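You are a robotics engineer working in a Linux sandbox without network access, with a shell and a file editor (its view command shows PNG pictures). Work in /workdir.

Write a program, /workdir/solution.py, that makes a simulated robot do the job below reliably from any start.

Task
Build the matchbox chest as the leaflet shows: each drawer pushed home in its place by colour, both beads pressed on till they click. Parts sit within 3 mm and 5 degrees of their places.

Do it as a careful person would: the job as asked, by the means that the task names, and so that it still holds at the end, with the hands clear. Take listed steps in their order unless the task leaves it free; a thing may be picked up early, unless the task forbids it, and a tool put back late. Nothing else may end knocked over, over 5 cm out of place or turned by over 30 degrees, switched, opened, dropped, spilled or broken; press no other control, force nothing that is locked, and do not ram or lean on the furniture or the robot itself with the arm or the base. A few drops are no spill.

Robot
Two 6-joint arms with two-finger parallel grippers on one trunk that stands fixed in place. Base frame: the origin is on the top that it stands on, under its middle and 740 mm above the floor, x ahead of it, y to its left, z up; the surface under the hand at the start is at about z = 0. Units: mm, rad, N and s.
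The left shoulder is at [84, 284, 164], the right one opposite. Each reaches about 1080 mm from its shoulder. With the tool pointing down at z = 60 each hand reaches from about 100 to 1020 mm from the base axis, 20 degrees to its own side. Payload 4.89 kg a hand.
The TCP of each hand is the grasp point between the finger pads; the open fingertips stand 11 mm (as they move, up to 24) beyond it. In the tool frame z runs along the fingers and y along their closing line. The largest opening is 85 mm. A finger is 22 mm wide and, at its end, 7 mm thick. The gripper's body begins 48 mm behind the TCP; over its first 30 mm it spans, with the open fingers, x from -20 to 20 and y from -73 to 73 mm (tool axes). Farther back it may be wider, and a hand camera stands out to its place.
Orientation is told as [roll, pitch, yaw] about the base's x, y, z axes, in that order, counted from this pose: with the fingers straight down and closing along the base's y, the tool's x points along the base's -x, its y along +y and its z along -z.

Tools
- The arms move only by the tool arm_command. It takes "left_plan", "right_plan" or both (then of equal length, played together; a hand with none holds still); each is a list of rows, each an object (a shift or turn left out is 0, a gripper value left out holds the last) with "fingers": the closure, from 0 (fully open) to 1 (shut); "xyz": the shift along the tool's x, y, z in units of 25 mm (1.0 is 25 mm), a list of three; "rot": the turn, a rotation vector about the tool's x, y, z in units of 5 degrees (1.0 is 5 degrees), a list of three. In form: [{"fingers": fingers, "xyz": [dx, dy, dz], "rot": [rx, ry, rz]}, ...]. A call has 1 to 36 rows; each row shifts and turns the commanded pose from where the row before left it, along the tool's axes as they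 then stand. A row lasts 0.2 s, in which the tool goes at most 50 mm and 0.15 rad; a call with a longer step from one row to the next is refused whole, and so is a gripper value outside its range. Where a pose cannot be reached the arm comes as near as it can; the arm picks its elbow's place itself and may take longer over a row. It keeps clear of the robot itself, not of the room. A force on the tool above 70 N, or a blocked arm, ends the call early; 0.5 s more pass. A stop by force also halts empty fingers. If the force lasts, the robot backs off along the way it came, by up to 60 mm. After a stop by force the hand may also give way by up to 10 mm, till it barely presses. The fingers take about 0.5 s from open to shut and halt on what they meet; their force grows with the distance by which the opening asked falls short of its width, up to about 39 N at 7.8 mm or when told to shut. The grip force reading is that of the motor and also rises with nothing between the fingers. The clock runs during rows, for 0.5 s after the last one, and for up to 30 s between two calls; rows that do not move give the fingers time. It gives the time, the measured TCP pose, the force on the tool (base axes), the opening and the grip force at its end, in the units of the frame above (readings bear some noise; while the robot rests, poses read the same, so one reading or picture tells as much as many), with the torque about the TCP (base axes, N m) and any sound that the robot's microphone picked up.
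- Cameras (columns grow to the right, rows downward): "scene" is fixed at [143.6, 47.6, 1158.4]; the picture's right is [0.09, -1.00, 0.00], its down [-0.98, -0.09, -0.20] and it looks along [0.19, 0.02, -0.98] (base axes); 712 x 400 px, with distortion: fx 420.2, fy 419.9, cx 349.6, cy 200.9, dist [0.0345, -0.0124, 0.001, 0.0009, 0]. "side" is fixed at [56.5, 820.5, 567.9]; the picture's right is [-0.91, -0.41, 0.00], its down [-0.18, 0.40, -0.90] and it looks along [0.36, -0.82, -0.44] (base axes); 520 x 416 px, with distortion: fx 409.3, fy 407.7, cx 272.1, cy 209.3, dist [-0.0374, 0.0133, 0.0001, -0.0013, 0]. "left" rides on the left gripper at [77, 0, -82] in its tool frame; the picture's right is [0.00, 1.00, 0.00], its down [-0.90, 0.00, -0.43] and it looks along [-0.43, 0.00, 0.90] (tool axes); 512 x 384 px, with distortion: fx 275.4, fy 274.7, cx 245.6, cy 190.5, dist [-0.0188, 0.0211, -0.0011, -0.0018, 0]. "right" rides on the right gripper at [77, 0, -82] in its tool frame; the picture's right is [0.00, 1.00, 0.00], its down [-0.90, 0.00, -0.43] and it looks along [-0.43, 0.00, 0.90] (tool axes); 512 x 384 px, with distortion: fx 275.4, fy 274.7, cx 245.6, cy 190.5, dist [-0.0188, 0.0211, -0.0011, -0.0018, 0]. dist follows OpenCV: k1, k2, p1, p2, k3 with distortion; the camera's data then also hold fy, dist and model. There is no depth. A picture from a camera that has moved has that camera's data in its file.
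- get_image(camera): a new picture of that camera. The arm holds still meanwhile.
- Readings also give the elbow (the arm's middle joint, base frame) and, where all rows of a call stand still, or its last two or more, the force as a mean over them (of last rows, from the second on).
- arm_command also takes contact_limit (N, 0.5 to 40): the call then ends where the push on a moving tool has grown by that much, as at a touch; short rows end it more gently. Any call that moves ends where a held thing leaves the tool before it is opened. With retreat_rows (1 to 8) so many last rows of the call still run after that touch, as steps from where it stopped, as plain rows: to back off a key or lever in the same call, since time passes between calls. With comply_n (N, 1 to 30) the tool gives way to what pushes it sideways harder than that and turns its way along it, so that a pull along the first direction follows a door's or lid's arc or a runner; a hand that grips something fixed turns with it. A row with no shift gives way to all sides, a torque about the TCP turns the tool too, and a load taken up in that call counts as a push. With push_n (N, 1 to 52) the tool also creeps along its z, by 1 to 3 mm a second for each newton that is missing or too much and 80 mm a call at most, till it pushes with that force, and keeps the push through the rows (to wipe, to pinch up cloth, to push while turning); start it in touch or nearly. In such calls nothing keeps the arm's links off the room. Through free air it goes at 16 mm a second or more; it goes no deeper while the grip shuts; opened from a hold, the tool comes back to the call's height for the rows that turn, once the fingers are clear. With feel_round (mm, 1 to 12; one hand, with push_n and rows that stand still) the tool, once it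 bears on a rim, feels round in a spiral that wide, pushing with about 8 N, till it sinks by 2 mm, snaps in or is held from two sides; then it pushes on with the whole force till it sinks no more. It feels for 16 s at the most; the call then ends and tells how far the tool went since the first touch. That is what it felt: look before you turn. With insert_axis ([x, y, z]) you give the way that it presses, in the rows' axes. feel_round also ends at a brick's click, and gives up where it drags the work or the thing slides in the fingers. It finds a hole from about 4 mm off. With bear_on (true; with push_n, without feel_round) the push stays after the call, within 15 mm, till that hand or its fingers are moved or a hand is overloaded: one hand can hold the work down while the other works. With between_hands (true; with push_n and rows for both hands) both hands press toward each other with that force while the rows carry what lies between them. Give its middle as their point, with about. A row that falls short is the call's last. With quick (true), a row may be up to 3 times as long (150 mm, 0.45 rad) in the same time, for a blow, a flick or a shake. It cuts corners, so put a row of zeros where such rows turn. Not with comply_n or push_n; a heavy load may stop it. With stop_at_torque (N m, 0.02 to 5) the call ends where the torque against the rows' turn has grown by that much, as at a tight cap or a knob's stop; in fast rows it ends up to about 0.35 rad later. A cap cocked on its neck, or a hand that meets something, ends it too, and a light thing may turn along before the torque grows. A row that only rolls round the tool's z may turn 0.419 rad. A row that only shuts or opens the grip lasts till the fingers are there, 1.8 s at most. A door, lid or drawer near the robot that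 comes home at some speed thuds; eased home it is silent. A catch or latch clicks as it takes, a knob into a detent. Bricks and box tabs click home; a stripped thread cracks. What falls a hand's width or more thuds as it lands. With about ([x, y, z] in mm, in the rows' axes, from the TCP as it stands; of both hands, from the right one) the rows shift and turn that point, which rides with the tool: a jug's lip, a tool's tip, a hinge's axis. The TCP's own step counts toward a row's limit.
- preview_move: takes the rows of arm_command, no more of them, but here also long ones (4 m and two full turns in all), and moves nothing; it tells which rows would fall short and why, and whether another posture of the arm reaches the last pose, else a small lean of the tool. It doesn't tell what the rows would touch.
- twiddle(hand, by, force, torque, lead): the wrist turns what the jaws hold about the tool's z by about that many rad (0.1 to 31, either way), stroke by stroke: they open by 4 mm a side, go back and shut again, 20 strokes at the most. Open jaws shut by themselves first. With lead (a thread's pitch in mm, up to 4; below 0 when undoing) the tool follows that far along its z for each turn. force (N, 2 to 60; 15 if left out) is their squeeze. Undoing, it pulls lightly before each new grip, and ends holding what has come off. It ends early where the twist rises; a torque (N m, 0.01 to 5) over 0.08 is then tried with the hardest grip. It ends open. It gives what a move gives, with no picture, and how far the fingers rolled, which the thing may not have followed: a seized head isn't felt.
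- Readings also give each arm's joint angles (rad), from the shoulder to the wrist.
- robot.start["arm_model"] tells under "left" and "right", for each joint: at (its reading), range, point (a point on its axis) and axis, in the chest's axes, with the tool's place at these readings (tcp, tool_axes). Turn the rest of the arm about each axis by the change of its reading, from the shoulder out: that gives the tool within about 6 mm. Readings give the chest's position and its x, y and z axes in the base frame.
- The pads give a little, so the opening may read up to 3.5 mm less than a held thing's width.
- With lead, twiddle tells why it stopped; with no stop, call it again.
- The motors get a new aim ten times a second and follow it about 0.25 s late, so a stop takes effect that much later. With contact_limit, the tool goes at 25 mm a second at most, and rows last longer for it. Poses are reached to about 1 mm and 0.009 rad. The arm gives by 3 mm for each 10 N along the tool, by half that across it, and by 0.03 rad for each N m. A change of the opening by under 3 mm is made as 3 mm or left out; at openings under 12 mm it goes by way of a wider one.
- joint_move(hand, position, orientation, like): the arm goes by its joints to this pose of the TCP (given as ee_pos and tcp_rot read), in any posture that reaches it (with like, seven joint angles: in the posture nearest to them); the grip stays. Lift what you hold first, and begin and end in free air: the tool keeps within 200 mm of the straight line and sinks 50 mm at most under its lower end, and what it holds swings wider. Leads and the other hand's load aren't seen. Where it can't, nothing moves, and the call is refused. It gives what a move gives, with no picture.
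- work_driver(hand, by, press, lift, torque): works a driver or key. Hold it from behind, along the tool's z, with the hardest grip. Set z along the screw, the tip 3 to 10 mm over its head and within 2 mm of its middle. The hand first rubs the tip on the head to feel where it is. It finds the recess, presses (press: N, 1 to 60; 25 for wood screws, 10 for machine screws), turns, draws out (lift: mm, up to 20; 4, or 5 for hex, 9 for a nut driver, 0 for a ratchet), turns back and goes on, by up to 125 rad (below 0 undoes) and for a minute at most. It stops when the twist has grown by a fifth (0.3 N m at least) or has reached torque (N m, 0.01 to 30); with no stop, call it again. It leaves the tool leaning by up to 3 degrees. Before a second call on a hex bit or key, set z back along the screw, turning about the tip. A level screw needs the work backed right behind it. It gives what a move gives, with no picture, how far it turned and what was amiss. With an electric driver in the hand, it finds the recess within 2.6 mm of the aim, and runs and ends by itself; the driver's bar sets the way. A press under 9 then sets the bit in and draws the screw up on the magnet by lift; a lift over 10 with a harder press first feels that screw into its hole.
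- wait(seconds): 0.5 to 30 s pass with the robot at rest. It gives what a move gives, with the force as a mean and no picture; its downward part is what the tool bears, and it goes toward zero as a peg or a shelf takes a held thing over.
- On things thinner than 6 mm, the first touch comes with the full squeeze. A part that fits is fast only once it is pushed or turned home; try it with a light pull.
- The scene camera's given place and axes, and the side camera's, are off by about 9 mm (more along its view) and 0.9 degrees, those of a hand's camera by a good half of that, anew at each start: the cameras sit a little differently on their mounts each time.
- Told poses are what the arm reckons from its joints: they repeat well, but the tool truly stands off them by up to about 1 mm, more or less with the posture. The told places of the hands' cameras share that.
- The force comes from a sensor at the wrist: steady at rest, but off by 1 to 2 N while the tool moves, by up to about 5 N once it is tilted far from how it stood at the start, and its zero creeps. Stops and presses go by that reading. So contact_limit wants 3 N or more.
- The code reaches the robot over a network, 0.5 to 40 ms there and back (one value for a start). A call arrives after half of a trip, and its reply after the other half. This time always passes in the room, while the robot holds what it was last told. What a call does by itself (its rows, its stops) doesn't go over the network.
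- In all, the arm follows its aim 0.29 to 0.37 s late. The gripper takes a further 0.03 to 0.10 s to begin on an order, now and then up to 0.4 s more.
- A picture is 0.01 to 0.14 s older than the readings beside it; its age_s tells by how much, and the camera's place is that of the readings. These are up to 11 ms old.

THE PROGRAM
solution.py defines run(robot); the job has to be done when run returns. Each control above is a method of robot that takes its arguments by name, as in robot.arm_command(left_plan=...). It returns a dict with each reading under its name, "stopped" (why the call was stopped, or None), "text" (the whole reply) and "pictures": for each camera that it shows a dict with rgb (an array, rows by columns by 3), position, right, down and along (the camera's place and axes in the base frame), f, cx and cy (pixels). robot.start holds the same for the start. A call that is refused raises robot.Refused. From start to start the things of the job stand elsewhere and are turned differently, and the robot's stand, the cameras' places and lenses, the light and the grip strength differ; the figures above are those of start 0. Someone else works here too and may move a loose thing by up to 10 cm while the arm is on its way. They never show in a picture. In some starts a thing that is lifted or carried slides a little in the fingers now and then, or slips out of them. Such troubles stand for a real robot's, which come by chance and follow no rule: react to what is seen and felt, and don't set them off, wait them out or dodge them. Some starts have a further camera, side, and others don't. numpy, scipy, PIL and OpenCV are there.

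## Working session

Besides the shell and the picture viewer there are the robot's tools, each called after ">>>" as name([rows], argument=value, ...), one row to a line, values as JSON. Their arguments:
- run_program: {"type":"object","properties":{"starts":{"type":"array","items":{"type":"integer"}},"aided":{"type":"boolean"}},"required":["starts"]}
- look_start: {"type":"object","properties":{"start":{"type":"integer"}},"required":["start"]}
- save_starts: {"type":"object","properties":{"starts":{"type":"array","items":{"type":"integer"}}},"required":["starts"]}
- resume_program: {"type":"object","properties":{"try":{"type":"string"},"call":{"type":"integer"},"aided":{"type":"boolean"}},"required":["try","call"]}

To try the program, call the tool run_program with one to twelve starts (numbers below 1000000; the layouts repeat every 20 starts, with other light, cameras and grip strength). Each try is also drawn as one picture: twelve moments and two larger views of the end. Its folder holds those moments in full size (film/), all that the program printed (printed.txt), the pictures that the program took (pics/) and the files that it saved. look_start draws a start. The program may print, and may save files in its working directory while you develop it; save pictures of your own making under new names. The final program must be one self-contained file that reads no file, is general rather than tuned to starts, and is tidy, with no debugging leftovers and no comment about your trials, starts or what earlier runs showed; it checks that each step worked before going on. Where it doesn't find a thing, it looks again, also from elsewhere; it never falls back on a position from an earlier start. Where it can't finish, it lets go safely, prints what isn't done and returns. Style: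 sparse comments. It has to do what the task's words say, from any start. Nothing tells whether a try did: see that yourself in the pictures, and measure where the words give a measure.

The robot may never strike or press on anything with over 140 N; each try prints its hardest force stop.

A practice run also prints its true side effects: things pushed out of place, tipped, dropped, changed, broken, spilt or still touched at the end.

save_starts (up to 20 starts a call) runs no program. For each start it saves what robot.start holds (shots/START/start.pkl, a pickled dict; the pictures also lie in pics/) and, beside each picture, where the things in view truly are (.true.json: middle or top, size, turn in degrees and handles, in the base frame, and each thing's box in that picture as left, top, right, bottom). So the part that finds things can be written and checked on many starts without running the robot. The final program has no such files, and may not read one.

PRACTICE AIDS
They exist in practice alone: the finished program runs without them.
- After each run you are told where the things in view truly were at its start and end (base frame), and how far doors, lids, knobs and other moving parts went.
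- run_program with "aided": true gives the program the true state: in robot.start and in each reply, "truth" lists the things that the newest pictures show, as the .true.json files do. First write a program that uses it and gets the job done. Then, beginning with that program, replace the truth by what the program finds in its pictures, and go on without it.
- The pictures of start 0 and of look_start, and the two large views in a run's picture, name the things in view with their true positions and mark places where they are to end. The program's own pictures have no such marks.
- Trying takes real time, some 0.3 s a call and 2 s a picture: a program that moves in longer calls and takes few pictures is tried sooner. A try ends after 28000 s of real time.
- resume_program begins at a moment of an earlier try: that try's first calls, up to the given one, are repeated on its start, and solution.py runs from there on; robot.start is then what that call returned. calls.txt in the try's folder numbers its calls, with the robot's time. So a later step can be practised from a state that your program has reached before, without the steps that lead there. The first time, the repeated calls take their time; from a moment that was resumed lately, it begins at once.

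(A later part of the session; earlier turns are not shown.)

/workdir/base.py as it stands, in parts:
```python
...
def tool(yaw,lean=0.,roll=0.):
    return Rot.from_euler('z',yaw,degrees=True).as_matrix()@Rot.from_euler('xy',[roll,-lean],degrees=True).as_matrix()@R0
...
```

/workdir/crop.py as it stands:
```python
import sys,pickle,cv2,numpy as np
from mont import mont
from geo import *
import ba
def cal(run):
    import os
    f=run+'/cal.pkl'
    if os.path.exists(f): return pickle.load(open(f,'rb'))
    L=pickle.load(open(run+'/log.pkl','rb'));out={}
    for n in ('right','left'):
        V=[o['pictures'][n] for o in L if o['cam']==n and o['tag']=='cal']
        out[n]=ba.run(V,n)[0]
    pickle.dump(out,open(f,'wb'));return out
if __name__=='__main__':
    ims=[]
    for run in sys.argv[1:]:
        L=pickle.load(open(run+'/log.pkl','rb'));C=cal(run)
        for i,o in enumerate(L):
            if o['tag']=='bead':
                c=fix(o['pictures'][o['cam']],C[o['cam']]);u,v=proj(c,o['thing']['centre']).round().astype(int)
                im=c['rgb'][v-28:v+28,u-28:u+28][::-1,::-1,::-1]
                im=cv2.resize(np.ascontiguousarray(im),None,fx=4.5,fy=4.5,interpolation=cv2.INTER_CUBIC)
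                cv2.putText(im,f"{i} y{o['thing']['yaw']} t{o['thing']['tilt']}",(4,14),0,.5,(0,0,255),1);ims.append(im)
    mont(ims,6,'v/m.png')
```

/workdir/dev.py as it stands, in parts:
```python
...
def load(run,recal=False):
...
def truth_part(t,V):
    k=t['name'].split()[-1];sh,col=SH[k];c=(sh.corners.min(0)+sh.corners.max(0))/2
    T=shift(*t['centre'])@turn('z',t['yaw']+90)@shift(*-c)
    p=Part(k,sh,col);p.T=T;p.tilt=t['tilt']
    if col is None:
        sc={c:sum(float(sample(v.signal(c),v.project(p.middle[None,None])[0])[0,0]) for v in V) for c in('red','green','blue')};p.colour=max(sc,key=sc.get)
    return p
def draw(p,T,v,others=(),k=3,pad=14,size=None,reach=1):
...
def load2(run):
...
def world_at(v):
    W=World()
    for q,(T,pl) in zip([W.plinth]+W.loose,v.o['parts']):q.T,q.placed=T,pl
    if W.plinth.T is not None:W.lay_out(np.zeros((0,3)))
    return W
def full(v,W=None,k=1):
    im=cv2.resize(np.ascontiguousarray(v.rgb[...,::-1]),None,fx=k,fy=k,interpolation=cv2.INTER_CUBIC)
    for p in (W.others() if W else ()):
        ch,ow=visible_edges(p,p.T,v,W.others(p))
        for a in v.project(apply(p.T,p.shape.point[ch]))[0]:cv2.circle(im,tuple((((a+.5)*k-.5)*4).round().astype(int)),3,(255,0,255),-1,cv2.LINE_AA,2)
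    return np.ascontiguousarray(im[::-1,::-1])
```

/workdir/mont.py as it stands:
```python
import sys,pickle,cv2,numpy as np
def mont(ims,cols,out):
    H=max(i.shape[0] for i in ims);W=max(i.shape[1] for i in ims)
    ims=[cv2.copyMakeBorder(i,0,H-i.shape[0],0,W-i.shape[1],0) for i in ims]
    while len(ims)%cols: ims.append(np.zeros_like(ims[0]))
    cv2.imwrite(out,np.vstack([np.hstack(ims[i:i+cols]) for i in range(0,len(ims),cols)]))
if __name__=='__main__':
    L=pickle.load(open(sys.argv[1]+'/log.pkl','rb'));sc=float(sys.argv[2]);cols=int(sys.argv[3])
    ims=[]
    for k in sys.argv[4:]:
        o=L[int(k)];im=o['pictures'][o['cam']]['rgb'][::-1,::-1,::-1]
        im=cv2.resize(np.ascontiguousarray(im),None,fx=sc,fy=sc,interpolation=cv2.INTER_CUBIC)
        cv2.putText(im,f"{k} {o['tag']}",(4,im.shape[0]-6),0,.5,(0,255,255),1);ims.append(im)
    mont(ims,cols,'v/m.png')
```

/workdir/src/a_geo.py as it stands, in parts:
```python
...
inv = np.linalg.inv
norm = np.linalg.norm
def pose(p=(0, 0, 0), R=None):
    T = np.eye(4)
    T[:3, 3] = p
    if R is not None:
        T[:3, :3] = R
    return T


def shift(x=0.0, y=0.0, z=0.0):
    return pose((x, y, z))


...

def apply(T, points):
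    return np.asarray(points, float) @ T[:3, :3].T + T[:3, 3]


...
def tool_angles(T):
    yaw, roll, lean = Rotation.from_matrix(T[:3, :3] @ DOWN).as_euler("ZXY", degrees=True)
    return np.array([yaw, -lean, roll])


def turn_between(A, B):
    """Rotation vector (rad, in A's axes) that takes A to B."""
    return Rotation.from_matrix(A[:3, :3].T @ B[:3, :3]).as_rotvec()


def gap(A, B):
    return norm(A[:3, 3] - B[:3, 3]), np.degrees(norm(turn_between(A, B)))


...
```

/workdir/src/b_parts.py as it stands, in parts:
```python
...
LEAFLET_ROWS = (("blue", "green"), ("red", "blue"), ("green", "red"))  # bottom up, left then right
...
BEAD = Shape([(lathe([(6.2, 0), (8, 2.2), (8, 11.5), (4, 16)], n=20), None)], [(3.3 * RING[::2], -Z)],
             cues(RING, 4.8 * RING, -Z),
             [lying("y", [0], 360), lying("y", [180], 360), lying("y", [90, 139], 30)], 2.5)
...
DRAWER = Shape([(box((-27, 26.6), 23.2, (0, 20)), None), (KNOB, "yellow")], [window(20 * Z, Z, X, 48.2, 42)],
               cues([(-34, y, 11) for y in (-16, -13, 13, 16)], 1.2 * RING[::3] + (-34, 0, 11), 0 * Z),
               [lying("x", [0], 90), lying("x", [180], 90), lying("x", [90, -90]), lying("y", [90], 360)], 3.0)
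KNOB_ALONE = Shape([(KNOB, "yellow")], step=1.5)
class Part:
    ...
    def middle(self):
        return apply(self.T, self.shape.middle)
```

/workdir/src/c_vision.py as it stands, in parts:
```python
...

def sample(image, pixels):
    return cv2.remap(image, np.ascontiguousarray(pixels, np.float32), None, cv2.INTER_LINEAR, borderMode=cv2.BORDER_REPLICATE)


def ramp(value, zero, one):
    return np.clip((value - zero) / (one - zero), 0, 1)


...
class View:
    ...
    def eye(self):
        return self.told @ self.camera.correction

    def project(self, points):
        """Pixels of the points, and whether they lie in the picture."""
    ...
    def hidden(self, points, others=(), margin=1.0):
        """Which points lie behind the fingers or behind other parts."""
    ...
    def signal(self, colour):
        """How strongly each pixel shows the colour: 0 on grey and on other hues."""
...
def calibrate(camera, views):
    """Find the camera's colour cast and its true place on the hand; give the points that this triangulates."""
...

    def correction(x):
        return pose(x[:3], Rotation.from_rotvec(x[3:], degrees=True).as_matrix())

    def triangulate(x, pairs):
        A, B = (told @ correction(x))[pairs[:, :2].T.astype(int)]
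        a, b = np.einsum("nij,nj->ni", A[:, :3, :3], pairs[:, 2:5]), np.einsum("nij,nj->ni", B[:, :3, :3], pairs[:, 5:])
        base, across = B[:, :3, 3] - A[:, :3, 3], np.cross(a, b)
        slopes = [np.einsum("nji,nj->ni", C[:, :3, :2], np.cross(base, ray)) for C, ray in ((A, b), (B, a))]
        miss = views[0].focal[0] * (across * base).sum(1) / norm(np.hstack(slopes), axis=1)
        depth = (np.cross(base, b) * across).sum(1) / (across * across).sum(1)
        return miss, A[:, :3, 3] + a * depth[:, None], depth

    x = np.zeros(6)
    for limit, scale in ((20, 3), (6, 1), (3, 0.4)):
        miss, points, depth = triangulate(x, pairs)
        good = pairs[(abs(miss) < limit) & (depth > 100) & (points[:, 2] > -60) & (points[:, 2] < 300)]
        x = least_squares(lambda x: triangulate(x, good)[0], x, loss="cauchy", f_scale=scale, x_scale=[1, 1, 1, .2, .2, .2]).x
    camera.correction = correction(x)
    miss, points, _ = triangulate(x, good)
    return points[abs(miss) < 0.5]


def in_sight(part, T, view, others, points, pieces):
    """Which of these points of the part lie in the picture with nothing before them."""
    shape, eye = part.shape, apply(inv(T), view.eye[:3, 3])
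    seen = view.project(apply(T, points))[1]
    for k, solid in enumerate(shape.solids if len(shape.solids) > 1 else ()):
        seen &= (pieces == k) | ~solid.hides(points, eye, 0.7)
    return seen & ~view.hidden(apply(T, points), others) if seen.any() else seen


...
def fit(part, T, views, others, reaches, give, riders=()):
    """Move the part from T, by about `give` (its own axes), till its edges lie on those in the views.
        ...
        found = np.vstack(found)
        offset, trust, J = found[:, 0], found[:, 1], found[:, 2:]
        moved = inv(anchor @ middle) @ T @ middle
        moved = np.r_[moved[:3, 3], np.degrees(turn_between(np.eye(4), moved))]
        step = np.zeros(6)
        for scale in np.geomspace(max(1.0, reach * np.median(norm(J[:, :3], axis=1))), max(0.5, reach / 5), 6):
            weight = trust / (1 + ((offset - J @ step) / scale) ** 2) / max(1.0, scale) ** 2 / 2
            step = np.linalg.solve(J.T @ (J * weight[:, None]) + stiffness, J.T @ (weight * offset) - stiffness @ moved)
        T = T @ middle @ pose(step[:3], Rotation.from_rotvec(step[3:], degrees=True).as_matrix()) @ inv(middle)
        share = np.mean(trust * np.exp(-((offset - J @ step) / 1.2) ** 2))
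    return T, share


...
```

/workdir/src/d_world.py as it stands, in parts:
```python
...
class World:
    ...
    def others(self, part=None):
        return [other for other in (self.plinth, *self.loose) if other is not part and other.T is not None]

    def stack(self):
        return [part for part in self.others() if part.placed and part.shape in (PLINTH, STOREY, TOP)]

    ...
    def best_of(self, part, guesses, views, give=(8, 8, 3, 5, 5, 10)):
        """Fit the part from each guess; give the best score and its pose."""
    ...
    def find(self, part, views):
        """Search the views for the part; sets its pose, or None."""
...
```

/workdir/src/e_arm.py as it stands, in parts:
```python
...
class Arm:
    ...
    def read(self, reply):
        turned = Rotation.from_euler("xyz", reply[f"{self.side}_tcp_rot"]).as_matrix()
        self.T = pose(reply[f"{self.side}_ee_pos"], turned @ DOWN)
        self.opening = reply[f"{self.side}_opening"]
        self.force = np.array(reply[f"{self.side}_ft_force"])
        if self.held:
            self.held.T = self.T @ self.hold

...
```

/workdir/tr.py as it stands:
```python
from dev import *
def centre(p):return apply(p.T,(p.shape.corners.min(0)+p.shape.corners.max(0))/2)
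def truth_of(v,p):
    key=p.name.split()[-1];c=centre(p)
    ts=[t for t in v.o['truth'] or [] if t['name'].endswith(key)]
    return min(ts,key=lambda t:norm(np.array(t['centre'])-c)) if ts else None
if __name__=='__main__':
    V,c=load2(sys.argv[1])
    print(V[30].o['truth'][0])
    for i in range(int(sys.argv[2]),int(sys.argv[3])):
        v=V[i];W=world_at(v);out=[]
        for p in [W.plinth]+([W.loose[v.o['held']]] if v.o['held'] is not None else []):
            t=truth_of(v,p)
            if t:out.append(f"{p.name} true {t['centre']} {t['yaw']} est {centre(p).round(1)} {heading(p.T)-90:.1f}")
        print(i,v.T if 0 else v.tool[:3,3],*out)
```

```bash
cd /workdir && ls shots/0 shots/0/pics; python3 -c "
import json;d=json.load(open('shots/0/pics/000_scene.true.json'));print(str(d)[:1500])"; cat t9.py; cat stats.py | head -30
```

```text
shots/0:
pics
start.pkl

shots/0/pics:
000_left.json
000_left.png
000_left.true.json
000_right.json
000_right.png
000_right.true.json
000_scene.json
000_scene.png
000_scene.true.json
000_side.json
000_side.png
000_side.true.json
{'time_s': 0.0, 'things': [{'name': 'chest storey', 'centre': [483.0, 49.0, 26.0], 'size': [132.0, 58.0, 27.0], 'yaw': 107.0, 'tilt': 0, 'foot_top_z': [12.0, 39.0], 'box': [338, 147, 389, 177]}, {'name': 'matchbox drawer', 'centre': [464.0, -279.0, 22.0], 'size': [46.0, 64.0, 20.0], 'yaw': -56.0, 'tilt': 0, 'foot_top_z': [12.0, 32.0], 'box': [467, 165, 493, 190]}, {'name': 'matchbox drawer', 'centre': [439.0, -362.0, 22.0], 'size': [46.0, 64.0, 20.0], 'yaw': -90.0, 'tilt': 0, 'foot_top_z': [12.0, 32.0], 'box': [500, 178, 521, 202]}, {'name': 'chest storey', 'centre': [376.0, 75.0, 26.0], 'size': [132.0, 58.0, 27.0], 'yaw': -90.0, 'tilt': 0, 'foot_top_z': [12.0, 39.0], 'box': [325, 185, 376, 211]}, {'name':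 'matchbox drawer', 'centre': [390.0, -463.0, 22.0], 'size': [46.0, 64.0, 20.0], 'yaw': -170.0, 'tilt': 0, 'foot_top_z': [12.0, 32.0], 'box': [536, 201, 562, 221]}, {'name': 'matchbox drawer', 'centre': [326.0, -284.0, 22.0], 'size': [46.0, 64.0, 20.0], 'yaw': -147.0, 'tilt': 0, 'foot_top_z': [12.0, 32.0], 'box': [468, 215, 496, 240]}, {'name': 'chest storey', 'centre': [240.0, 102.0, 26.0], 'size': [132.0, 58.0, 27.0], 'yaw': -75.0, 'tilt': 0, 'foot_top_z': [12.0, 39.0], 'box': [310, 231, 362, 262]}, {'name': 'matchbox drawer', 'centre': [314.0, -362.0, 22.0], 'size': [46.0, 64.0, 20.0], 'yaw': -90.0, 'tilt': 0, 'foot_top_z': [12.0, 32.0], 'box': [500, 222, 520, 247]}, {'name': 'matchbox drawer', 'centre': [286.0, -448.0, 22.0], 'size': [46.0, 64.0, 20.0], 'yaw': 144.0, 'ti
from dev import *
class Stub:
    Refused=KeyError
    def __init__(s):s.start=pickle.load(open('shots/0/start.pkl','rb'))
    def preview_move(s,**k):return {'text':'ok'}
for run in RUNS[int(sys.argv[1])::2]:
    V,cams=load(run);B=Builder(Stub());W=B.world;C=[v for v in V if v.tag=='cal']
    W.find(W.plinth,C);W.lay_out(np.vstack([c.cloud for c in cams.values()]));out=[]
    for p in W.loose:W.find(p,C)
    for b in W.beads:
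        g=[v for v in V if v.tag=='bead' and norm(v.thing['centre']-b.middle)<8]
        sc,T=W.best_of(b,[W.rest(BEAD,b.middle[:2],t) for ts in BEAD.rests for t in ts],g);b.T=B.level_bead(b,T,g);out.append(f"bead {sc:.2f} {np.degrees(np.arccos(b.T[2,2])):.0f}/{g[0].thing['tilt']}")
    seats=[Seat('',W.plinth,shift(z=12+27*k)) for k in range(3)]+[Seat('',W.plinth,shift(z=93))]+[Seat('',W.plinth,shift(0,y,102)) for y in(POST_Y,-POST_Y)]+[Seat('',W.top,shift(18,0,1))]+[Seat('',W.storeys[k//2],shift(-2,25-50*(k%2),2.4)) for k in range(6)]
    for p,s in zip(W.storeys+[W.top]+W.beads+[W.crest]+W.drawers,seats):
        if p.T is None:out.append(p.name+' MISSING');continue
        t0=time.time();arm=B.nearest(p.middle)[0];pl=B.direct(arm,p,s);tag=''
        if not pl:pl=B.staged(arm,p,s);tag='STAGED '
        if pl:
            sh=B.release(arm,p,s.support.T@s.offset@pl.goal,pl.grip.tool,pl.grip.width) if not tag else None
            out.append(f"{p.name[:3]} {tag}{arm.side[0]} c{pl.grip.cost:.1f} l{tool_angles(pl.start@pl.grip.tool)[1]:.0f} r{sh}"+(f" {time.time()-t0:.0f}s" if time.time()-t0>1 else ''))
        else:out.append(p.name+' NONE')
        p.T=s.support.T@s.offset;p.placed=True
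    print(run[-7:],' | '.join(out),flush=True)
import pickle,cv2,numpy as np,glob
from geo import *
from crop import cal
from scipy.spatial.transform import Rotation as Rot
out={}
for run in sorted(glob.glob('runs/00[89]*')):
    L=pickle.load(open(run+'/log.pkl','rb'));C=cal(run)
    for n in ('right','left'):
        V=[o['pictures'][n]['rgb'].astype(np.float32) for o in L if o['cam']==n and o['tag']=='cal']
        px=np.vstack([cv2.blur(v,(3,3))[130::4,::4].reshape(-1,3) for v in V])
        g=px.mean(1);dk=px[(g>40)&(g<90)];br=px[(g>120)&(g<220)]
        wb=np.median(px[g>35]/g[g>35,None],0)
        print(run[9:],n[0],C[n][:3].round(1),'dark',np.median(dk/dk.mean(1)[:,None],0).round(3),'bright',np.median(br/br.mean(1)[:,None],0).round(3),'wb',wb.round(3))
        for o in L:
            if o['cam']==n and 'thing' in o:
                t=o['thing'];c=fix(o['pictures'][n],C[n]);p=np.array(t['centre'],float)
                if o['tag']=='plinth':p[2]=24
                u,v=proj(c,p).round().astype(int);r={'bead':7,'crest':3}.get(o['tag'],16)
                if not(r<u<512-r and r<v<384-r):continue
                q=(cv2.blur(c['rgb'].astype(np.float32),(3,3))[v-r:v+r,u-r:u+r]/wb).reshape(-1,3)
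                k=o['tag']
                if k=='drawer':k='rgb'[np.argmax(q.mean(0))]
                out.setdefault(k,[]).append(q)
for k,v in out.items():
    q=np.vstack(v);h=cv2.cvtColor(q[None].astype(np.float32)/255,cv2.COLOR_RGB2HSV)[0]
    H=(h[:,0]+60)%360-60
    m=np.array([np.median(cv2.cvtColor(x[None].astype(np.float32)/255,cv2.COLOR_RGB2HSV)[0],0) for x in v]);m[:,0]=(m[:,0]+60)%360-60
    print(k,'H',np.percentile(H,[2,20,50,80,98]).round(),'S',np.percentile(h[:,1],[2,20,50,80,98]).round(2),'V',np.percentile(h[:,2],[2,20,50,80,98]).round(2),'medH',m[:,0].min().round(),m[:,0].max().round(),'medS',m[:,1].min().round(2),m[:,1].max().round(2))
```

```bash
cd /workdir && cat > lay.py <<'EOF'
import json,cv2,numpy as np,glob
from mont import mont
def things(s):
    out=[]
    for f in glob.glob(f'shots/{s}/pics/*.true.json'):
        for t in json.load(open(f))['things']:
            if not any(t['name']==u['name'] and np.linalg.norm(np.subtract(t['centre'],u['centre']))<3 for u in out):out.append(t)
    return out
if __name__=='__main__':
  ims=[]
  for s in range(20):
    im=np.full((250,470,3),255,np.uint8);k=.42
    P=lambda p:(int((430-p[1])*k),int((620-p[0])*k))
    n=0
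    for t in things(s):
        c=np.array(t['centre'][:2]);a=np.radians(t['yaw']);R=np.array([[np.cos(a),-np.sin(a)],[np.sin(a),np.cos(a)]])
        q=[c+R@(np.array(d)*t['size'][:2]/2) for d in((1,1),(1,-1),(-1,-1),(-1,1))]
        col=(0,0,255) if t['tilt']>5 else (0,0,0)
        cv2.polylines(im,[np.array([P(p) for p in q])],True,col,1)
        if 'drawer' in t['name']:cv2.circle(im,P(c+R@[0,-30]),2,(255,0,0),-1)
        if 'bead' in t['name']:cv2.putText(im,f"{t['tilt']}",P(c+[0,-10]),0,.35,(0,128,0),1)
        n+=1
    cv2.putText(im,f'{s} n{n}',(2,12),0,.45,(0,0,255),1);ims.append(im)
  mont(ims,4,'v/lay.png')
EOF
python3 lay.py
```

```text
(no output)
```

View /workdir/v/lay.png

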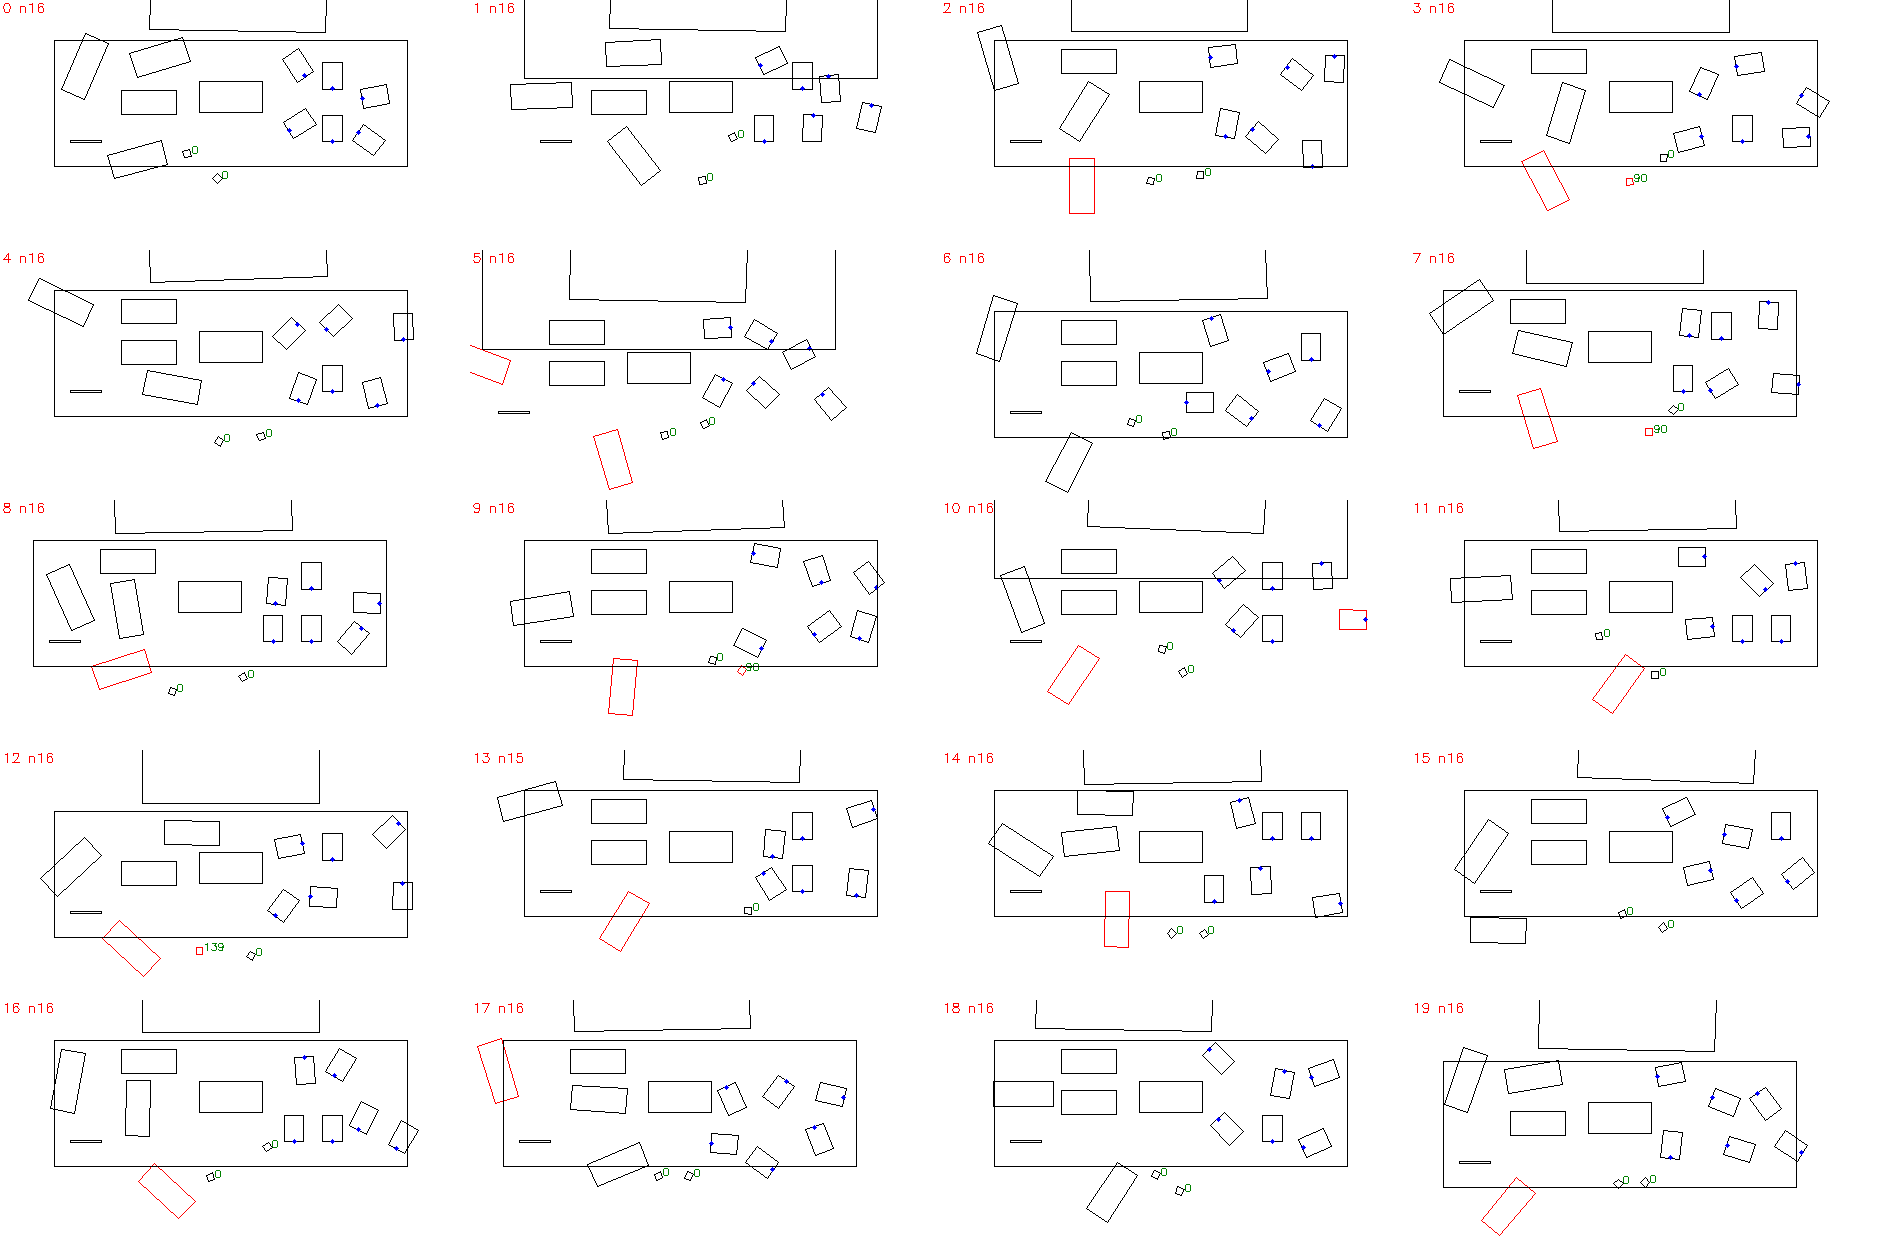

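```bash
cd /workdir && python3 - <<'EOF'
s=open('src/c_vision.py').read()
a=s.index('    def correction(x):');b=s.index('def in_sight')
new='''    def triangulate(x, pairs):
        """x: the camera's correction, then each view's own small error."""
        A, B = (told @ [twist(x[:6] + own * LEEWAY) for own in x[6:].reshape(-1, 6)])[pairs[:, :2].T.astype(int)]
        a, b = (np.einsum("nij,nj->ni", C[:, :3, :3], ray) for C, ray in ((A, pairs[:, 2:5]), (B, pairs[:, 5:])))
        base, across = B[:, :3, 3] - A[:, :3, 3], np.cross(a, b)
        slopes = [np.einsum("nji,nj->ni", C[:, :3, :2], np.cross(base, ray)) for C, ray in ((A, b), (B, a))]
        miss = views[0].focal[0] * (across * base).sum(1) / norm(np.hstack(slopes), axis=1)
        depth = (np.cross(base, b) * across).sum(1) / (across * across).sum(1)
        return miss, A[:, :3, 3] + a * depth[:, None], depth

    x = np.zeros(6 + 6 * len(views))
    for limit, scale, prior in ((20, 5, 1e4), (15, 3, 1e4), (8, 2, 1e4), *((5, s, 1) for s in np.geomspace(2, 0.4, 6))):
        miss, points, depth = triangulate(x, pairs)
        good = (abs(miss) < limit) & (depth > 100) & (points[:, 2] > -60) & (points[:, 2] < 300)
        miss, points = miss[good], points[good]
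        J = np.stack([triangulate(x + step, pairs[good])[0] - miss for step in 0.01 * np.eye(len(x))], 1) / 0.01
        weight = 1 / (1 + (miss / scale) ** 2) ** 2
        stiffness = np.where(np.arange(len(x)) < 6, 1e-3, prior)
        x -= np.linalg.solve(J.T @ (J * weight[:, None]) + np.diag(stiffness), J.T @ (weight * miss) + stiffness * x)
    camera.correction = twist(x[:6])
    return points[abs(miss) < 0.5]


'''
s=s[:a]+new+s[b:]
s=s.replace('''

def sample(image''','''LEEWAY = np.array([1, 1, 1, 0.25, 0.25, 0.25])  # of a told camera pose


def sample(image''',1)
s=s.replace("pose(step[:3], Rotation.from_rotvec(step[3:], degrees=True).as_matrix())","twist(step)")
open('src/c_vision.py','w').write(s)
s=open('src/a_geo.py').read()
s=s.replace('''def apply(T''','''def twist(x):
    """Pose from a shift and a rotation vector."""
    return pose(x[:3], Rotation.from_rotvec(x[3:], degrees=True).as_matrix())


def apply(T''')
open('src/a_geo.py','w').write(s)
EOF
cat > t14.py <<'EOF'
from dev import *
np.set_printoptions(linewidth=200,suppress=True)
for run in ['015','016_start1','016_start2','016_start4','016_start6'][int(sys.argv[1])::2]:
  V,c=load2(run)
  for side,vs in (('right',V[:12]),('left',V[12:24])):
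    H=[v for v in V if v.side==side and v.o['held'] is not None and v.o['held']<10][:8]
    for k in range(2):
        t0=time.time()
        if k:n=len(calibrate(c[side],vs))
        e=[]
        for v in H:
            W=world_at(v);p=W.loose[v.o['held']];T,s=fit(p,p.T,[v],(),(2,1.5,1),(3,3,3,1,1,1));e.append(apply(inv(v.tool),apply(T,p.shape.middle))[1])
        C=c[side].correction;print(run,side,C[:3,3].round(2),np.degrees(turn_between(np.eye(4),C)).round(2),np.round(e,1),k and (n,round(time.time()-t0)),flush=True)
EOF
export OMP_NUM_THREADS=1; (python3 t14.py 0 > /tmp/a & python3 t14.py 1 > /tmp/b; wait); cat /tmp/a /tmp/b
```

```text
015 right [ 0.18  0.07 -6.96] [-0.6  -0.05 -0.04] [-0.3 -0.1  0.  -0.7 -0.5] 0
015 right [ 0.29  0.37 -7.55] [-0.57 -0.04 -0.18] [-0.1  0.1  0.2 -0.5 -0.2] (768, 1)
015 left [-2.46 -2.58 -3.29] [0.   0.06 0.1 ] [ 0.3 -0.1  0.1  0.1  0.3] 0
015 left [-2.4  -2.69 -2.92] [0.   0.1  0.16] [ 0.4 -0.   0.2  0.2  0.4] (1633, 3)
016_start2 right [-1.53 -0.75 -3.14] [-0.36 -0.41 -0.14] [0.3 0.3 0.7 0.1 0.4] 0
016_start2 right [-1.75 -0.45 -3.89] [-0.33 -0.39 -0.23] [0.2 0.2 0.5 0.  0.3] (1385, 3)
016_start2 left [-3.15  0.65 -0.01] [0.08 0.33 0.2 ] [ 0.2  0.1 -0.1  0.2  0.3] 0
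016_start2 left [-3.14  0.71  0.3 ] [0.11 0.31 0.21] [ 0.2  0.1 -0.1  0.2  0.3] (1128, 1)
016_start6 right [-0.81  5.22 -6.2 ] [-0.1   0.17  0.33] [] 0
016_start6 right [-0.89  5.1  -5.69] [-0.12  0.2   0.32] [] (1442, 2)
016_start6 left [-0.94 -5.85 -8.52] [-0.14 -0.24 -0.15] [ 0.2 -0.1] 0
016_start6 left [-0.75 -6.03 -8.23] [-0.17 -0.24 -0.06] [0.3 0.1] (1639, 2)
016_start1 right [-1.14  2.73 -1.65] [ 0.1  -0.11 -0.42] [] 0
016_start1 right [-1.03  2.63 -1.83] [ 0.09 -0.12 -0.37] [] (1220, 2)
016_start1 left [ 0.91  2.31 -5.52] [0.18 0.06 0.07] [0.6] 0
016_start1 left [ 0.62  2.59 -5.62] [0.21 0.1  0.1 ] [0.4] (1697, 2)
016_start4 right [ 5.1  -6.7   2.42] [ 0.2  -0.01  0.08] [0.8 1.  1.6 1.3 1.2] 0
016_start4 right [ 3.56 -6.93  2.41] [0.16 0.22 0.03] [-0.2  0.   0.7  0.4  0.2] (1595, 2)
016_start4 left [-8.52  3.18 -3.38] [ 0.63 -0.42  0.05] [ 0.1 -0.2 -0.1  0.   0.2  0.2  0.1  0.3] 0
016_start4 left [-8.31  3.66 -3.7 ] [ 0.68 -0.45  0.08] [ 0.2 -0.1  0.1  0.2  0.4  0.3  0.2  0.4] (1191, 2)
```

```bash
cd /workdir && cat > t15.py <<'EOF'
from dev import *
from tr import centre
ims=[]
for run in ['016_start2','016_start4']:
    V,c=load2(run);C=V[:24];W=world_at(V[24])
    ts=[t for t in V[24].o['truth'] if 'drawer' in t['name']]
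    ts={tuple(t['centre']):t for v in C for t in v.o['truth'] if 'drawer' in t['name']}
    t=min(ts.values(),key=lambda t:t['centre'][1]-t['centre'][0]);print(t)
    p=truth_part(t,C)
    for v in C:
        if v.project(p.middle[None])[1][0] and not v.hidden(p.middle[None])[0]:ims.append(draw(p,p.T,v,size=260,reach=2))
    print(W.best_of(p,[p.T],C)[0],len(ims))
mont(ims,5,'v/m.png')
EOF
python3 t15.py
```

```text
{'name': 'matchbox drawer', 'centre': [456.0, -509.0, 22.0], 'size': [46.0, 64.0, 20.0], 'yaw': 88.0, 'tilt': 0, 'foot_top_z': [12.0, 32.0]}
0.4353561991359275 4
{'name': 'matchbox drawer', 'centre': [437.0, -530.0, 22.0], 'size': [46.0, 64.0, 20.0], 'yaw': -88.0, 'tilt': 0, 'foot_top_z': [12.0, 32.0]}
0.6440968798258865 7
```

View /workdir/v/m.png

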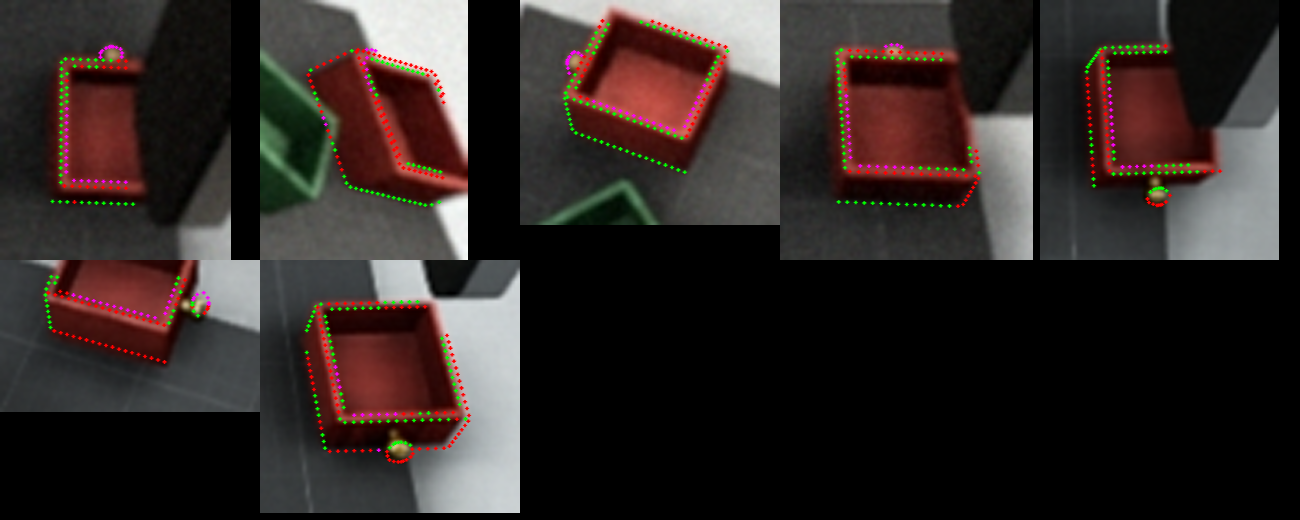

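```bash
cd /workdir && cat > t15.py <<'EOF'
from dev import *
import dev
dev.dbg=print
V,c=load2('016_start4');C=V[:24];W=world_at(V[24])
p=[p for p in W.drawers if p.T is None][0]
ims=[]
fp=footprints
def spy(share,o,cell):
    r=fp(share,o,cell);print([(70+i*2.5,-660+j*2.5,y) for i,j,y in r]);ims.append(cv2.cvtColor((share[::-1,::-1]*255).astype(np.uint8),cv2.COLOR_GRAY2BGR));return r
dev.footprints=spy
print(W.find(p,C))
for v in C:
    m=np.array([[437,-530,22.]])
    if v.project(m)[1][0] and not v.hidden(m)[0]:
        u,w=v.project(m)[0][0].astype(int);sl=np.s_[max(w-40,0):w+40,max(u-40,0):u+40]
        ims.append(cv2.resize(np.hstack([v.rgb[sl][...,::-1],cv2.cvtColor(np.clip(v.signal('red')[sl]*1.5,0,255).astype(np.uint8),cv2.COLOR_GRAY2BGR)]),None,fx=3,fy=3))
mont(ims,3,'v/m.png')
EOF
python3 t15.py
```

```text
[(np.float64(445.0), np.float64(-522.5), np.int64(12))]
best red drawer [np.float64(0.66), np.float64(0.53), np.float64(0.32), np.float64(0.2)]
True
```

View /workdir/v/m.png

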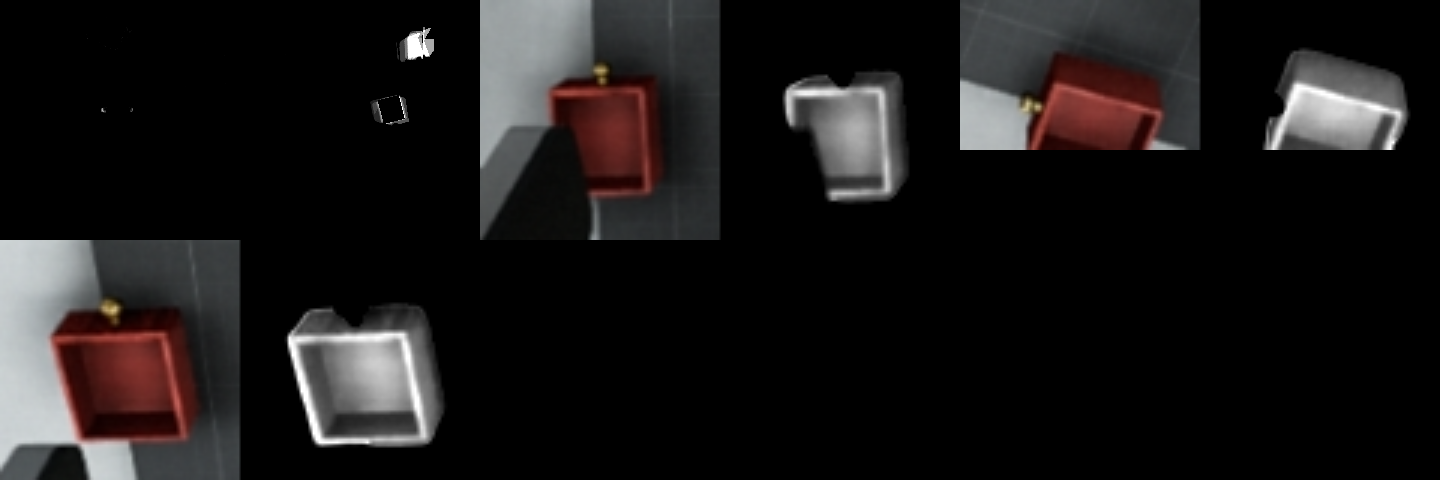

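```bash
cd /workdir && cat > t16.py <<'EOF'
from dev import *
np.set_printoptions(linewidth=200,suppress=True)
for run in ['015','016_start1','016_start2','016_start4','016_start6']:
  V,c=load2(run)
  for side,vs in (('right',V[:12]),('left',V[12:24])):calibrate(c[side],vs)
  last=None
  for i,v in enumerate(V):
    if v.o['held'] is None:last=None;continue
    if last==v.o['held']:continue
    last=v.o['held']
    W=world_at(v);part=W.loose[v.o['held']];hold=inv(v.tool)@part.T
    closing = abs(hold[1, :3]) > 0.7
    give = np.r_[np.where(closing, 0.3, 3), np.where(closing, 3, 0.2)]
    if part.shape is BEAD:give = np.r_[np.where(abs(part.T[2, :3]) > 0.7, 3, 0.01), 0.01, 0.01, 0.01]
    out=[]
    for r,g in (((1.5,1),give/30),((2,1.5,1),give),((7,3,1.5,1),give)):
        T,s=fit(part,part.T,[v],(),r,g);d=inv(part.T)@T
        out.append(f"{(apply(d, part.shape.middle) - part.shape.middle).round(1)} {np.degrees(turn_between(np.eye(4), d)).round(1)} {s:.2f}".ljust(42) if out else f'{s:.2f}')
    print(run[-2:],i,part.name[:6].ljust(6),int(tool_angles(v.tool)[1]),*out)
EOF
OMP_NUM_THREADS=1 python3 t16.py
```

```text
15 30 storey 0 0.55 [ 0.3  0.  -0.6] [-0.3  0.   0. ] 0.87     [0.3 3.1 0.1] [-1.3  0.  -0. ] 0.67       
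15 37 storey 0 0.67 [-0.  -0.3 -0.8] [-0.1 -0.   0. ] 0.84     [-0.  -0.3 -0.8] [-0.1 -0.   0. ] 0.84    
15 44 storey 0 0.55 [ 0.2 -1.2 -1. ] [-0.4  0.  -0. ] 0.84     [ 0.2 -1.2 -1. ] [-0.4  0.  -0. ] 0.84    
15 51 top    0 0.67 [ 0.2  0.2 -0.8] [-0.4 -0.  -0.1] 0.84     [ 0.2  0.3 -0.8] [-0.4 -0.  -0.1] 0.84    
15 63 bead   0 0.00 [0. 0. 0.] [-0.  0. -0.] 0.00              [0. 0. 0.] [-0.  0. -0.] 0.00             
15 75 bead   0 0.00 [ 0. -0.  0.] [-0.  0.  0.] 0.00           [ 0. -0.  0.] [-0.  0.  0.] 0.00          
15 85 crest  0 0.48 [0.1 0.5 1.1] [ 0.4 -0.  -0. ] 0.55        [0.1 0.5 1.1] [ 0.4 -0.  -0. ] 0.55       
15 95 blue d 19 0.58 [-1.2 -0.1  0.4] [-0.   0.2 -0. ] 0.62     [-1.2 -0.1  0.4] [-0.   0.2 -0. ] 0.62    
15 102 green  0 0.44 [-1.   0.1  0.5] [ 0.  -1.9  0. ] 0.50     [0.  0.1 1.4] [0.  3.3 0. ] 0.53          
15 109 red dr 19 0.54 [-0.4  0.2  0.8] [-0.   0.1  0.1] 0.70     [-0.4  0.2  0.8] [-0.   0.1  0.1] 0.70    
15 116 blue d 19 0.39 [-0.5 -0.4  1.1] [-0.  -0.4 -0. ] 0.71     [-0.5 -0.4  1.1] [-0.  -0.4 -0. ] 0.71    
15 123 green  19 0.38 [-0.2 -0.2  1.2] [-0.  -0.7  0. ] 0.78     [-0.2 -0.2  1.2] [-0.  -0.7  0. ] 0.78    
15 133 red dr 19 0.61 [-0.1  0.3  0.2] [-0.  -0.1 -0. ] 0.70     [-0.1  0.3  0.2] [-0.  -0.1 -0. ] 0.70    
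t1 30 storey 0 0.40 [ 0.4 -0.5  0.2] [-0.   0.  -0.3] 0.79     [0.4 2.3 0.3] [-0.3  0.  -0.2] 0.75       
t2 30 storey 0 0.55 [ 0.2 -0.2 -0.6] [ 0.3 -0.  -0.1] 0.82     [ 0.2  2.2 -0.1] [-0.5 -0.  -0.1] 0.66    
t2 37 storey 0 0.66 [ 0.1 -0.3 -0.7] [-0.1  0.  -0. ] 0.82     [ 0.1 -0.3 -0.7] [-0.1  0.  -0. ] 0.82    
t2 44 storey 0 0.74 [-0.1 -0.1 -0.4] [ 0.1  0.  -0.1] 0.87     [-0.1 -0.1 -0.4] [ 0.1  0.  -0.1] 0.87    
t2 51 top    0 0.63 [ 0.2 -0.4 -0.7] [-0.   0.  -0.1] 0.77     [ 0.2 -0.4 -0.7] [-0.   0.  -0.1] 0.77    
t2 63 bead   0 0.21 [ 0.  -0.  -0.4] [-0.  0.  0.] 0.23        [ 0.  -0.  -0.4] [-0.  0.  0.] 0.23       
t2 75 bead   0 0.20 [ 0.  -0.   0.2] [-0.  0. -0.] 0.21        [ 0.  -0.   0.2] [-0.  0. -0.] 0.21       
t2 85 crest  0 0.64 [0.1 1.  0.9] [ 0.3  0.  -0. ] 0.74        [ 0.1 -0.9  2.7] [ 0.5  0.  -0. ] 0.82    
t2 95 blue d 9 0.51 [-0.7  0.2  0.5] [-0.  -0.3  0. ] 0.60     [-0.7  0.2  0.5] [-0.  -0.3  0. ] 0.60    
t2 102 green  19 0.44 [0.2 0.1 0.7] [ 0.  -0.5 -0. ] 0.65        [0.2 0.1 0.7] [ 0.  -0.5 -0. ] 0.65       
t2 109 red dr -15 0.34 [0.3 0.4 0.3] [-0.  -0.4 -0. ] 0.53        [0.3 0.4 0.3] [-0.  -0.4 -0. ] 0.53       
t2 116 red dr 19 0.62 [ 0.7  0.3 -0. ] [-0.   0.1 -0. ] 0.67     [ 0.7  0.3 -0. ] [-0.   0.1 -0. ] 0.67    
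t2 126 blue d 10 0.68 [-0.2 -0.   0.1] [ 0.  -0.2 -0. ] 0.69     [-0.2 -0.   0.1] [ 0.  -0.2 -0. ] 0.69    
t2 136 green  19 0.58 [-0.2  0.3  0.1] [ 0.  -0.3 -0. ] 0.63     [-0.2  0.3  0.1] [ 0.  -0.3 -0. ] 0.63    
t4 30 storey 0 0.64 [ 0.2 -0.5 -0.2] [ 0.  0. -0.] 0.77        [0.1 1.6 0.3] [-0.7  0.  -0.1] 0.70       
t4 44 storey 0 0.71 [-0.1 -0.2 -0.3] [0. 0. 0.] 0.79           [-0.1 -0.2 -0.3] [0. 0. 0.] 0.79          
t4 51 storey 0 0.71 [ 0.  -0.2  0.2] [-0.   0.   0.1] 0.77     [ 0.  -0.2  0.2] [-0.   0.   0.1] 0.77    
t4 58 top    0 0.72 [ 0.1 -0.2 -0.2] [-0. -0.  0.] 0.75        [ 0.1 -0.2 -0.2] [-0. -0.  0.] 0.75       
t4 70 bead   0 0.06 [-0.   0.  -1.2] [ 0. -0. -0.] 0.22        [-0.   0.  -1.2] [ 0. -0. -0.] 0.22       
t4 82 bead   0 0.27 [0.  0.  0.1] [ 0. -0. -0.] 0.28           [0.  0.  0.1] [ 0. -0. -0.] 0.28          
t4 92 crest  0 0.47 [0. 1. 1.] [ 0.4 -0.  -0. ] 0.58           [0.  0.9 1.1] [ 0.4 -0.  -0. ] 0.58       
t4 102 blue d 0 0.46 [ 0.7 -0.2 -0.4] [ 0.   0.6 -0.1] 0.54     [ 1.5 -0.2 -0.2] [ 0.   2.5 -0. ] 0.57    
t4 137 blue d 19 0.49 [0.3 0.  0.5] [-0.  -0.1 -0.1] 0.67        [0.3 0.  0.5] [-0.  -0.1 -0.1] 0.67       
t4 147 blue d 19 0.39 [0.2 0.3 0.5] [ 0.  0. -0.] 0.59           [0.2 0.3 0.5] [ 0.  0. -0.] 0.59          
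t4 157 blue d 19 0.60 [0.2 0.3 0.2] [-0.   0.1  0. ] 0.69        [0.2 0.3 0.2] [-0.   0.1  0. ] 0.69       
t6 30 storey 0 0.67 [ 0.3 -0.1 -0.4] [-0.1 -0.  -0. ] 0.85     [ 0.3 -0.1 -0.4] [-0.1 -0.  -0. ] 0.85    
t6 37 storey 0 0.80 [ 0.1 -0.2 -0.3] [-0.2  0.  -0.1] 0.85     [ 0.1 -0.2 -0.3] [-0.2  0.  -0.1] 0.85    
```

```bash
cd /workdir && cat > t17.py <<'EOF'
from dev import *
np.set_printoptions(linewidth=200,suppress=True)
ims=[]
for run in ['015','016_start2','016_start4']:
  V,c=load2(run)
  for i in range(88,min(len(V)-3,140)):
    vs=V[i:i+3]
    if any(v.o['held'] is not None for v in vs) or max(gap(vs[0].tool,v.tool)[1] for v in vs)>1 or abs(vs[2].tool[1,3]-(vs[0].tool[1,3]+vs[1].tool[1,3])/2)>10:continue
    W=world_at(V[i+3]);out=[]
    for k,st in enumerate(sorted(W.storeys,key=lambda s:s.T[2,3])):
        for y,col in zip((25,-25),LEAFLET_ROWS[k]):
            home=st.T@shift(-.8,y,2.5);probe=Part('',KNOB_ALONE,None,home)
            there=any(d.placed and gap(d.T,home)[0]<35 for d in W.drawers)
            T,s=fit(probe,home,vs,[o for o in W.others() if o.shape is not DRAWER],(3,2,1),[10,.3,.3,.01,.01,.01])
            P=apply(home,[[(-27,a,b) for a in(-18,-12,12,18) for b in(6,10,14)]])
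            cs=np.mean([ramp(sample(v.signal(col),v.project(P)[0]),8,20).mean() for v in vs])
            out.append(f"{'X' if there else '-'}{s:.2f}/{(inv(home)@T)[0,3]:+.1f}/{cs:.2f}")
    print(run[-2:],i,int(tool_angles(vs[0].tool)[1]),*out)
    last=vs
  ims+=[full(v) for v in last]
mont(ims,3,'v/m.png')
EOF
OMP_NUM_THREADS=1 python3 t17.py
```

```text
15 91 19 -0.00/-0.0/0.00 -0.00/-0.0/0.00 -0.00/+0.0/0.00 -0.00/+0.0/0.00 -0.00/-1.8/0.00 -0.00/+0.0/0.00
15 96 19 X0.49/-0.4/0.96 -0.00/+0.0/0.00 X0.00/-0.0/0.00 -0.00/-0.0/0.00 -0.00/+0.0/0.00 -0.00/-0.0/0.00
15 103 0 X0.37/-1.2/0.89 X0.37/-1.1/0.27 X0.00/+0.0/0.00 X0.36/-2.5/0.00 -0.00/+0.0/0.00 -0.00/+0.0/0.00
15 110 19 X0.55/-1.2/0.99 X0.34/+1.0/0.63 X0.63/-1.0/1.00 X0.17/-1.8/0.00 X0.00/+0.0/0.00 -0.00/+0.0/0.00
15 117 19 X0.50/-1.2/0.96 X0.56/-1.3/0.79 X0.57/-0.2/1.00 X0.63/-0.7/1.00 X0.00/+0.0/0.00 X0.00/+0.0/0.00
15 124 19 X0.46/-1.7/0.87 X0.41/-1.3/0.66 X0.55/-0.3/1.00 X0.68/-0.9/1.00 X0.53/-0.8/0.91 X0.00/+0.0/0.00
15 129 19 X0.25/+0.9/0.88 X0.42/-1.4/0.83 X0.49/-0.3/1.00 X0.65/-0.8/1.00 X0.54/-0.1/0.92 X0.00/+0.7/0.00
t2 91 9 -0.00/+0.0/0.00 -0.00/+0.0/0.00 -0.00/+0.0/0.00 -0.00/-0.9/0.00 -0.00/-1.2/0.00 -0.00/+0.0/0.00
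t2 96 9 X0.46/-0.2/0.54 -0.00/-0.0/0.00 X0.00/-0.0/0.00 -0.00/-0.0/0.00 -0.00/-0.0/0.00 -0.00/-0.0/0.00
t2 103 19 X0.47/+0.4/0.94 X0.66/+0.6/0.36 X0.00/+0.0/0.00 X0.12/-2.9/0.00 -0.00/+0.0/0.00 -0.00/+0.0/0.00
t2 112 19 X0.54/-0.5/0.82 X0.49/-0.4/0.50 X0.00/+0.0/0.00 X0.14/-1.1/0.00 -0.00/-0.0/0.00 -0.00/-0.0/0.00
t2 117 19 X0.56/-0.7/0.85 X0.41/+0.0/0.50 X0.69/-1.0/1.00 X0.13/-1.1/0.00 X0.00/-0.3/0.00 -0.00/+0.0/0.00
t2 122 9 X0.30/+2.4/0.69 X0.41/+3.4/0.18 X0.34/+0.3/1.00 X0.16/+1.1/0.00 X0.00/-0.0/0.00 -0.00/-0.0/0.00
t2 127 9 X0.31/+0.4/0.59 X0.12/-3.3/0.00 X0.34/+0.7/0.94 X0.00/+0.0/0.48 X0.00/+0.7/0.00 X0.00/+0.0/0.00
t2 130 9 X0.26/+1.5/0.70 X0.34/+3.2/0.25 X0.37/+0.6/1.00 X0.38/+0.5/1.00 X0.00/-0.0/0.00 X0.00/-0.0/0.00
t2 137 19 X0.58/-0.2/0.68 X0.52/+0.0/0.31 X0.59/-0.3/1.00 X0.57/-0.4/0.99 X0.58/-0.2/0.69 X0.00/-0.0/0.00
t4 88 0 -0.00/-0.0/0.00 -0.00/-0.0/0.00 -0.00/-0.0/0.00 -0.00/-0.0/0.00 -0.00/-0.0/0.00 -0.00/-0.0/0.00
t4 93 0 -0.00/-0.0/0.00 -0.00/-0.0/0.00 -0.00/-0.0/0.00 -0.00/-0.0/0.00 -0.00/-0.0/0.00 -0.00/-0.0/0.00
t4 98 0 -0.00/+0.0/0.00 -0.00/+0.0/0.00 -0.00/-1.3/0.00 -0.00/-0.9/0.00 -0.00/-0.0/0.00 -0.00/+0.0/0.00
t4 103 0 -0.20/+1.2/0.95 -0.00/-0.0/0.00 -0.00/+0.0/0.00 -0.00/-1.0/0.00 -0.00/-1.2/0.00 -0.00/-0.0/0.00
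```

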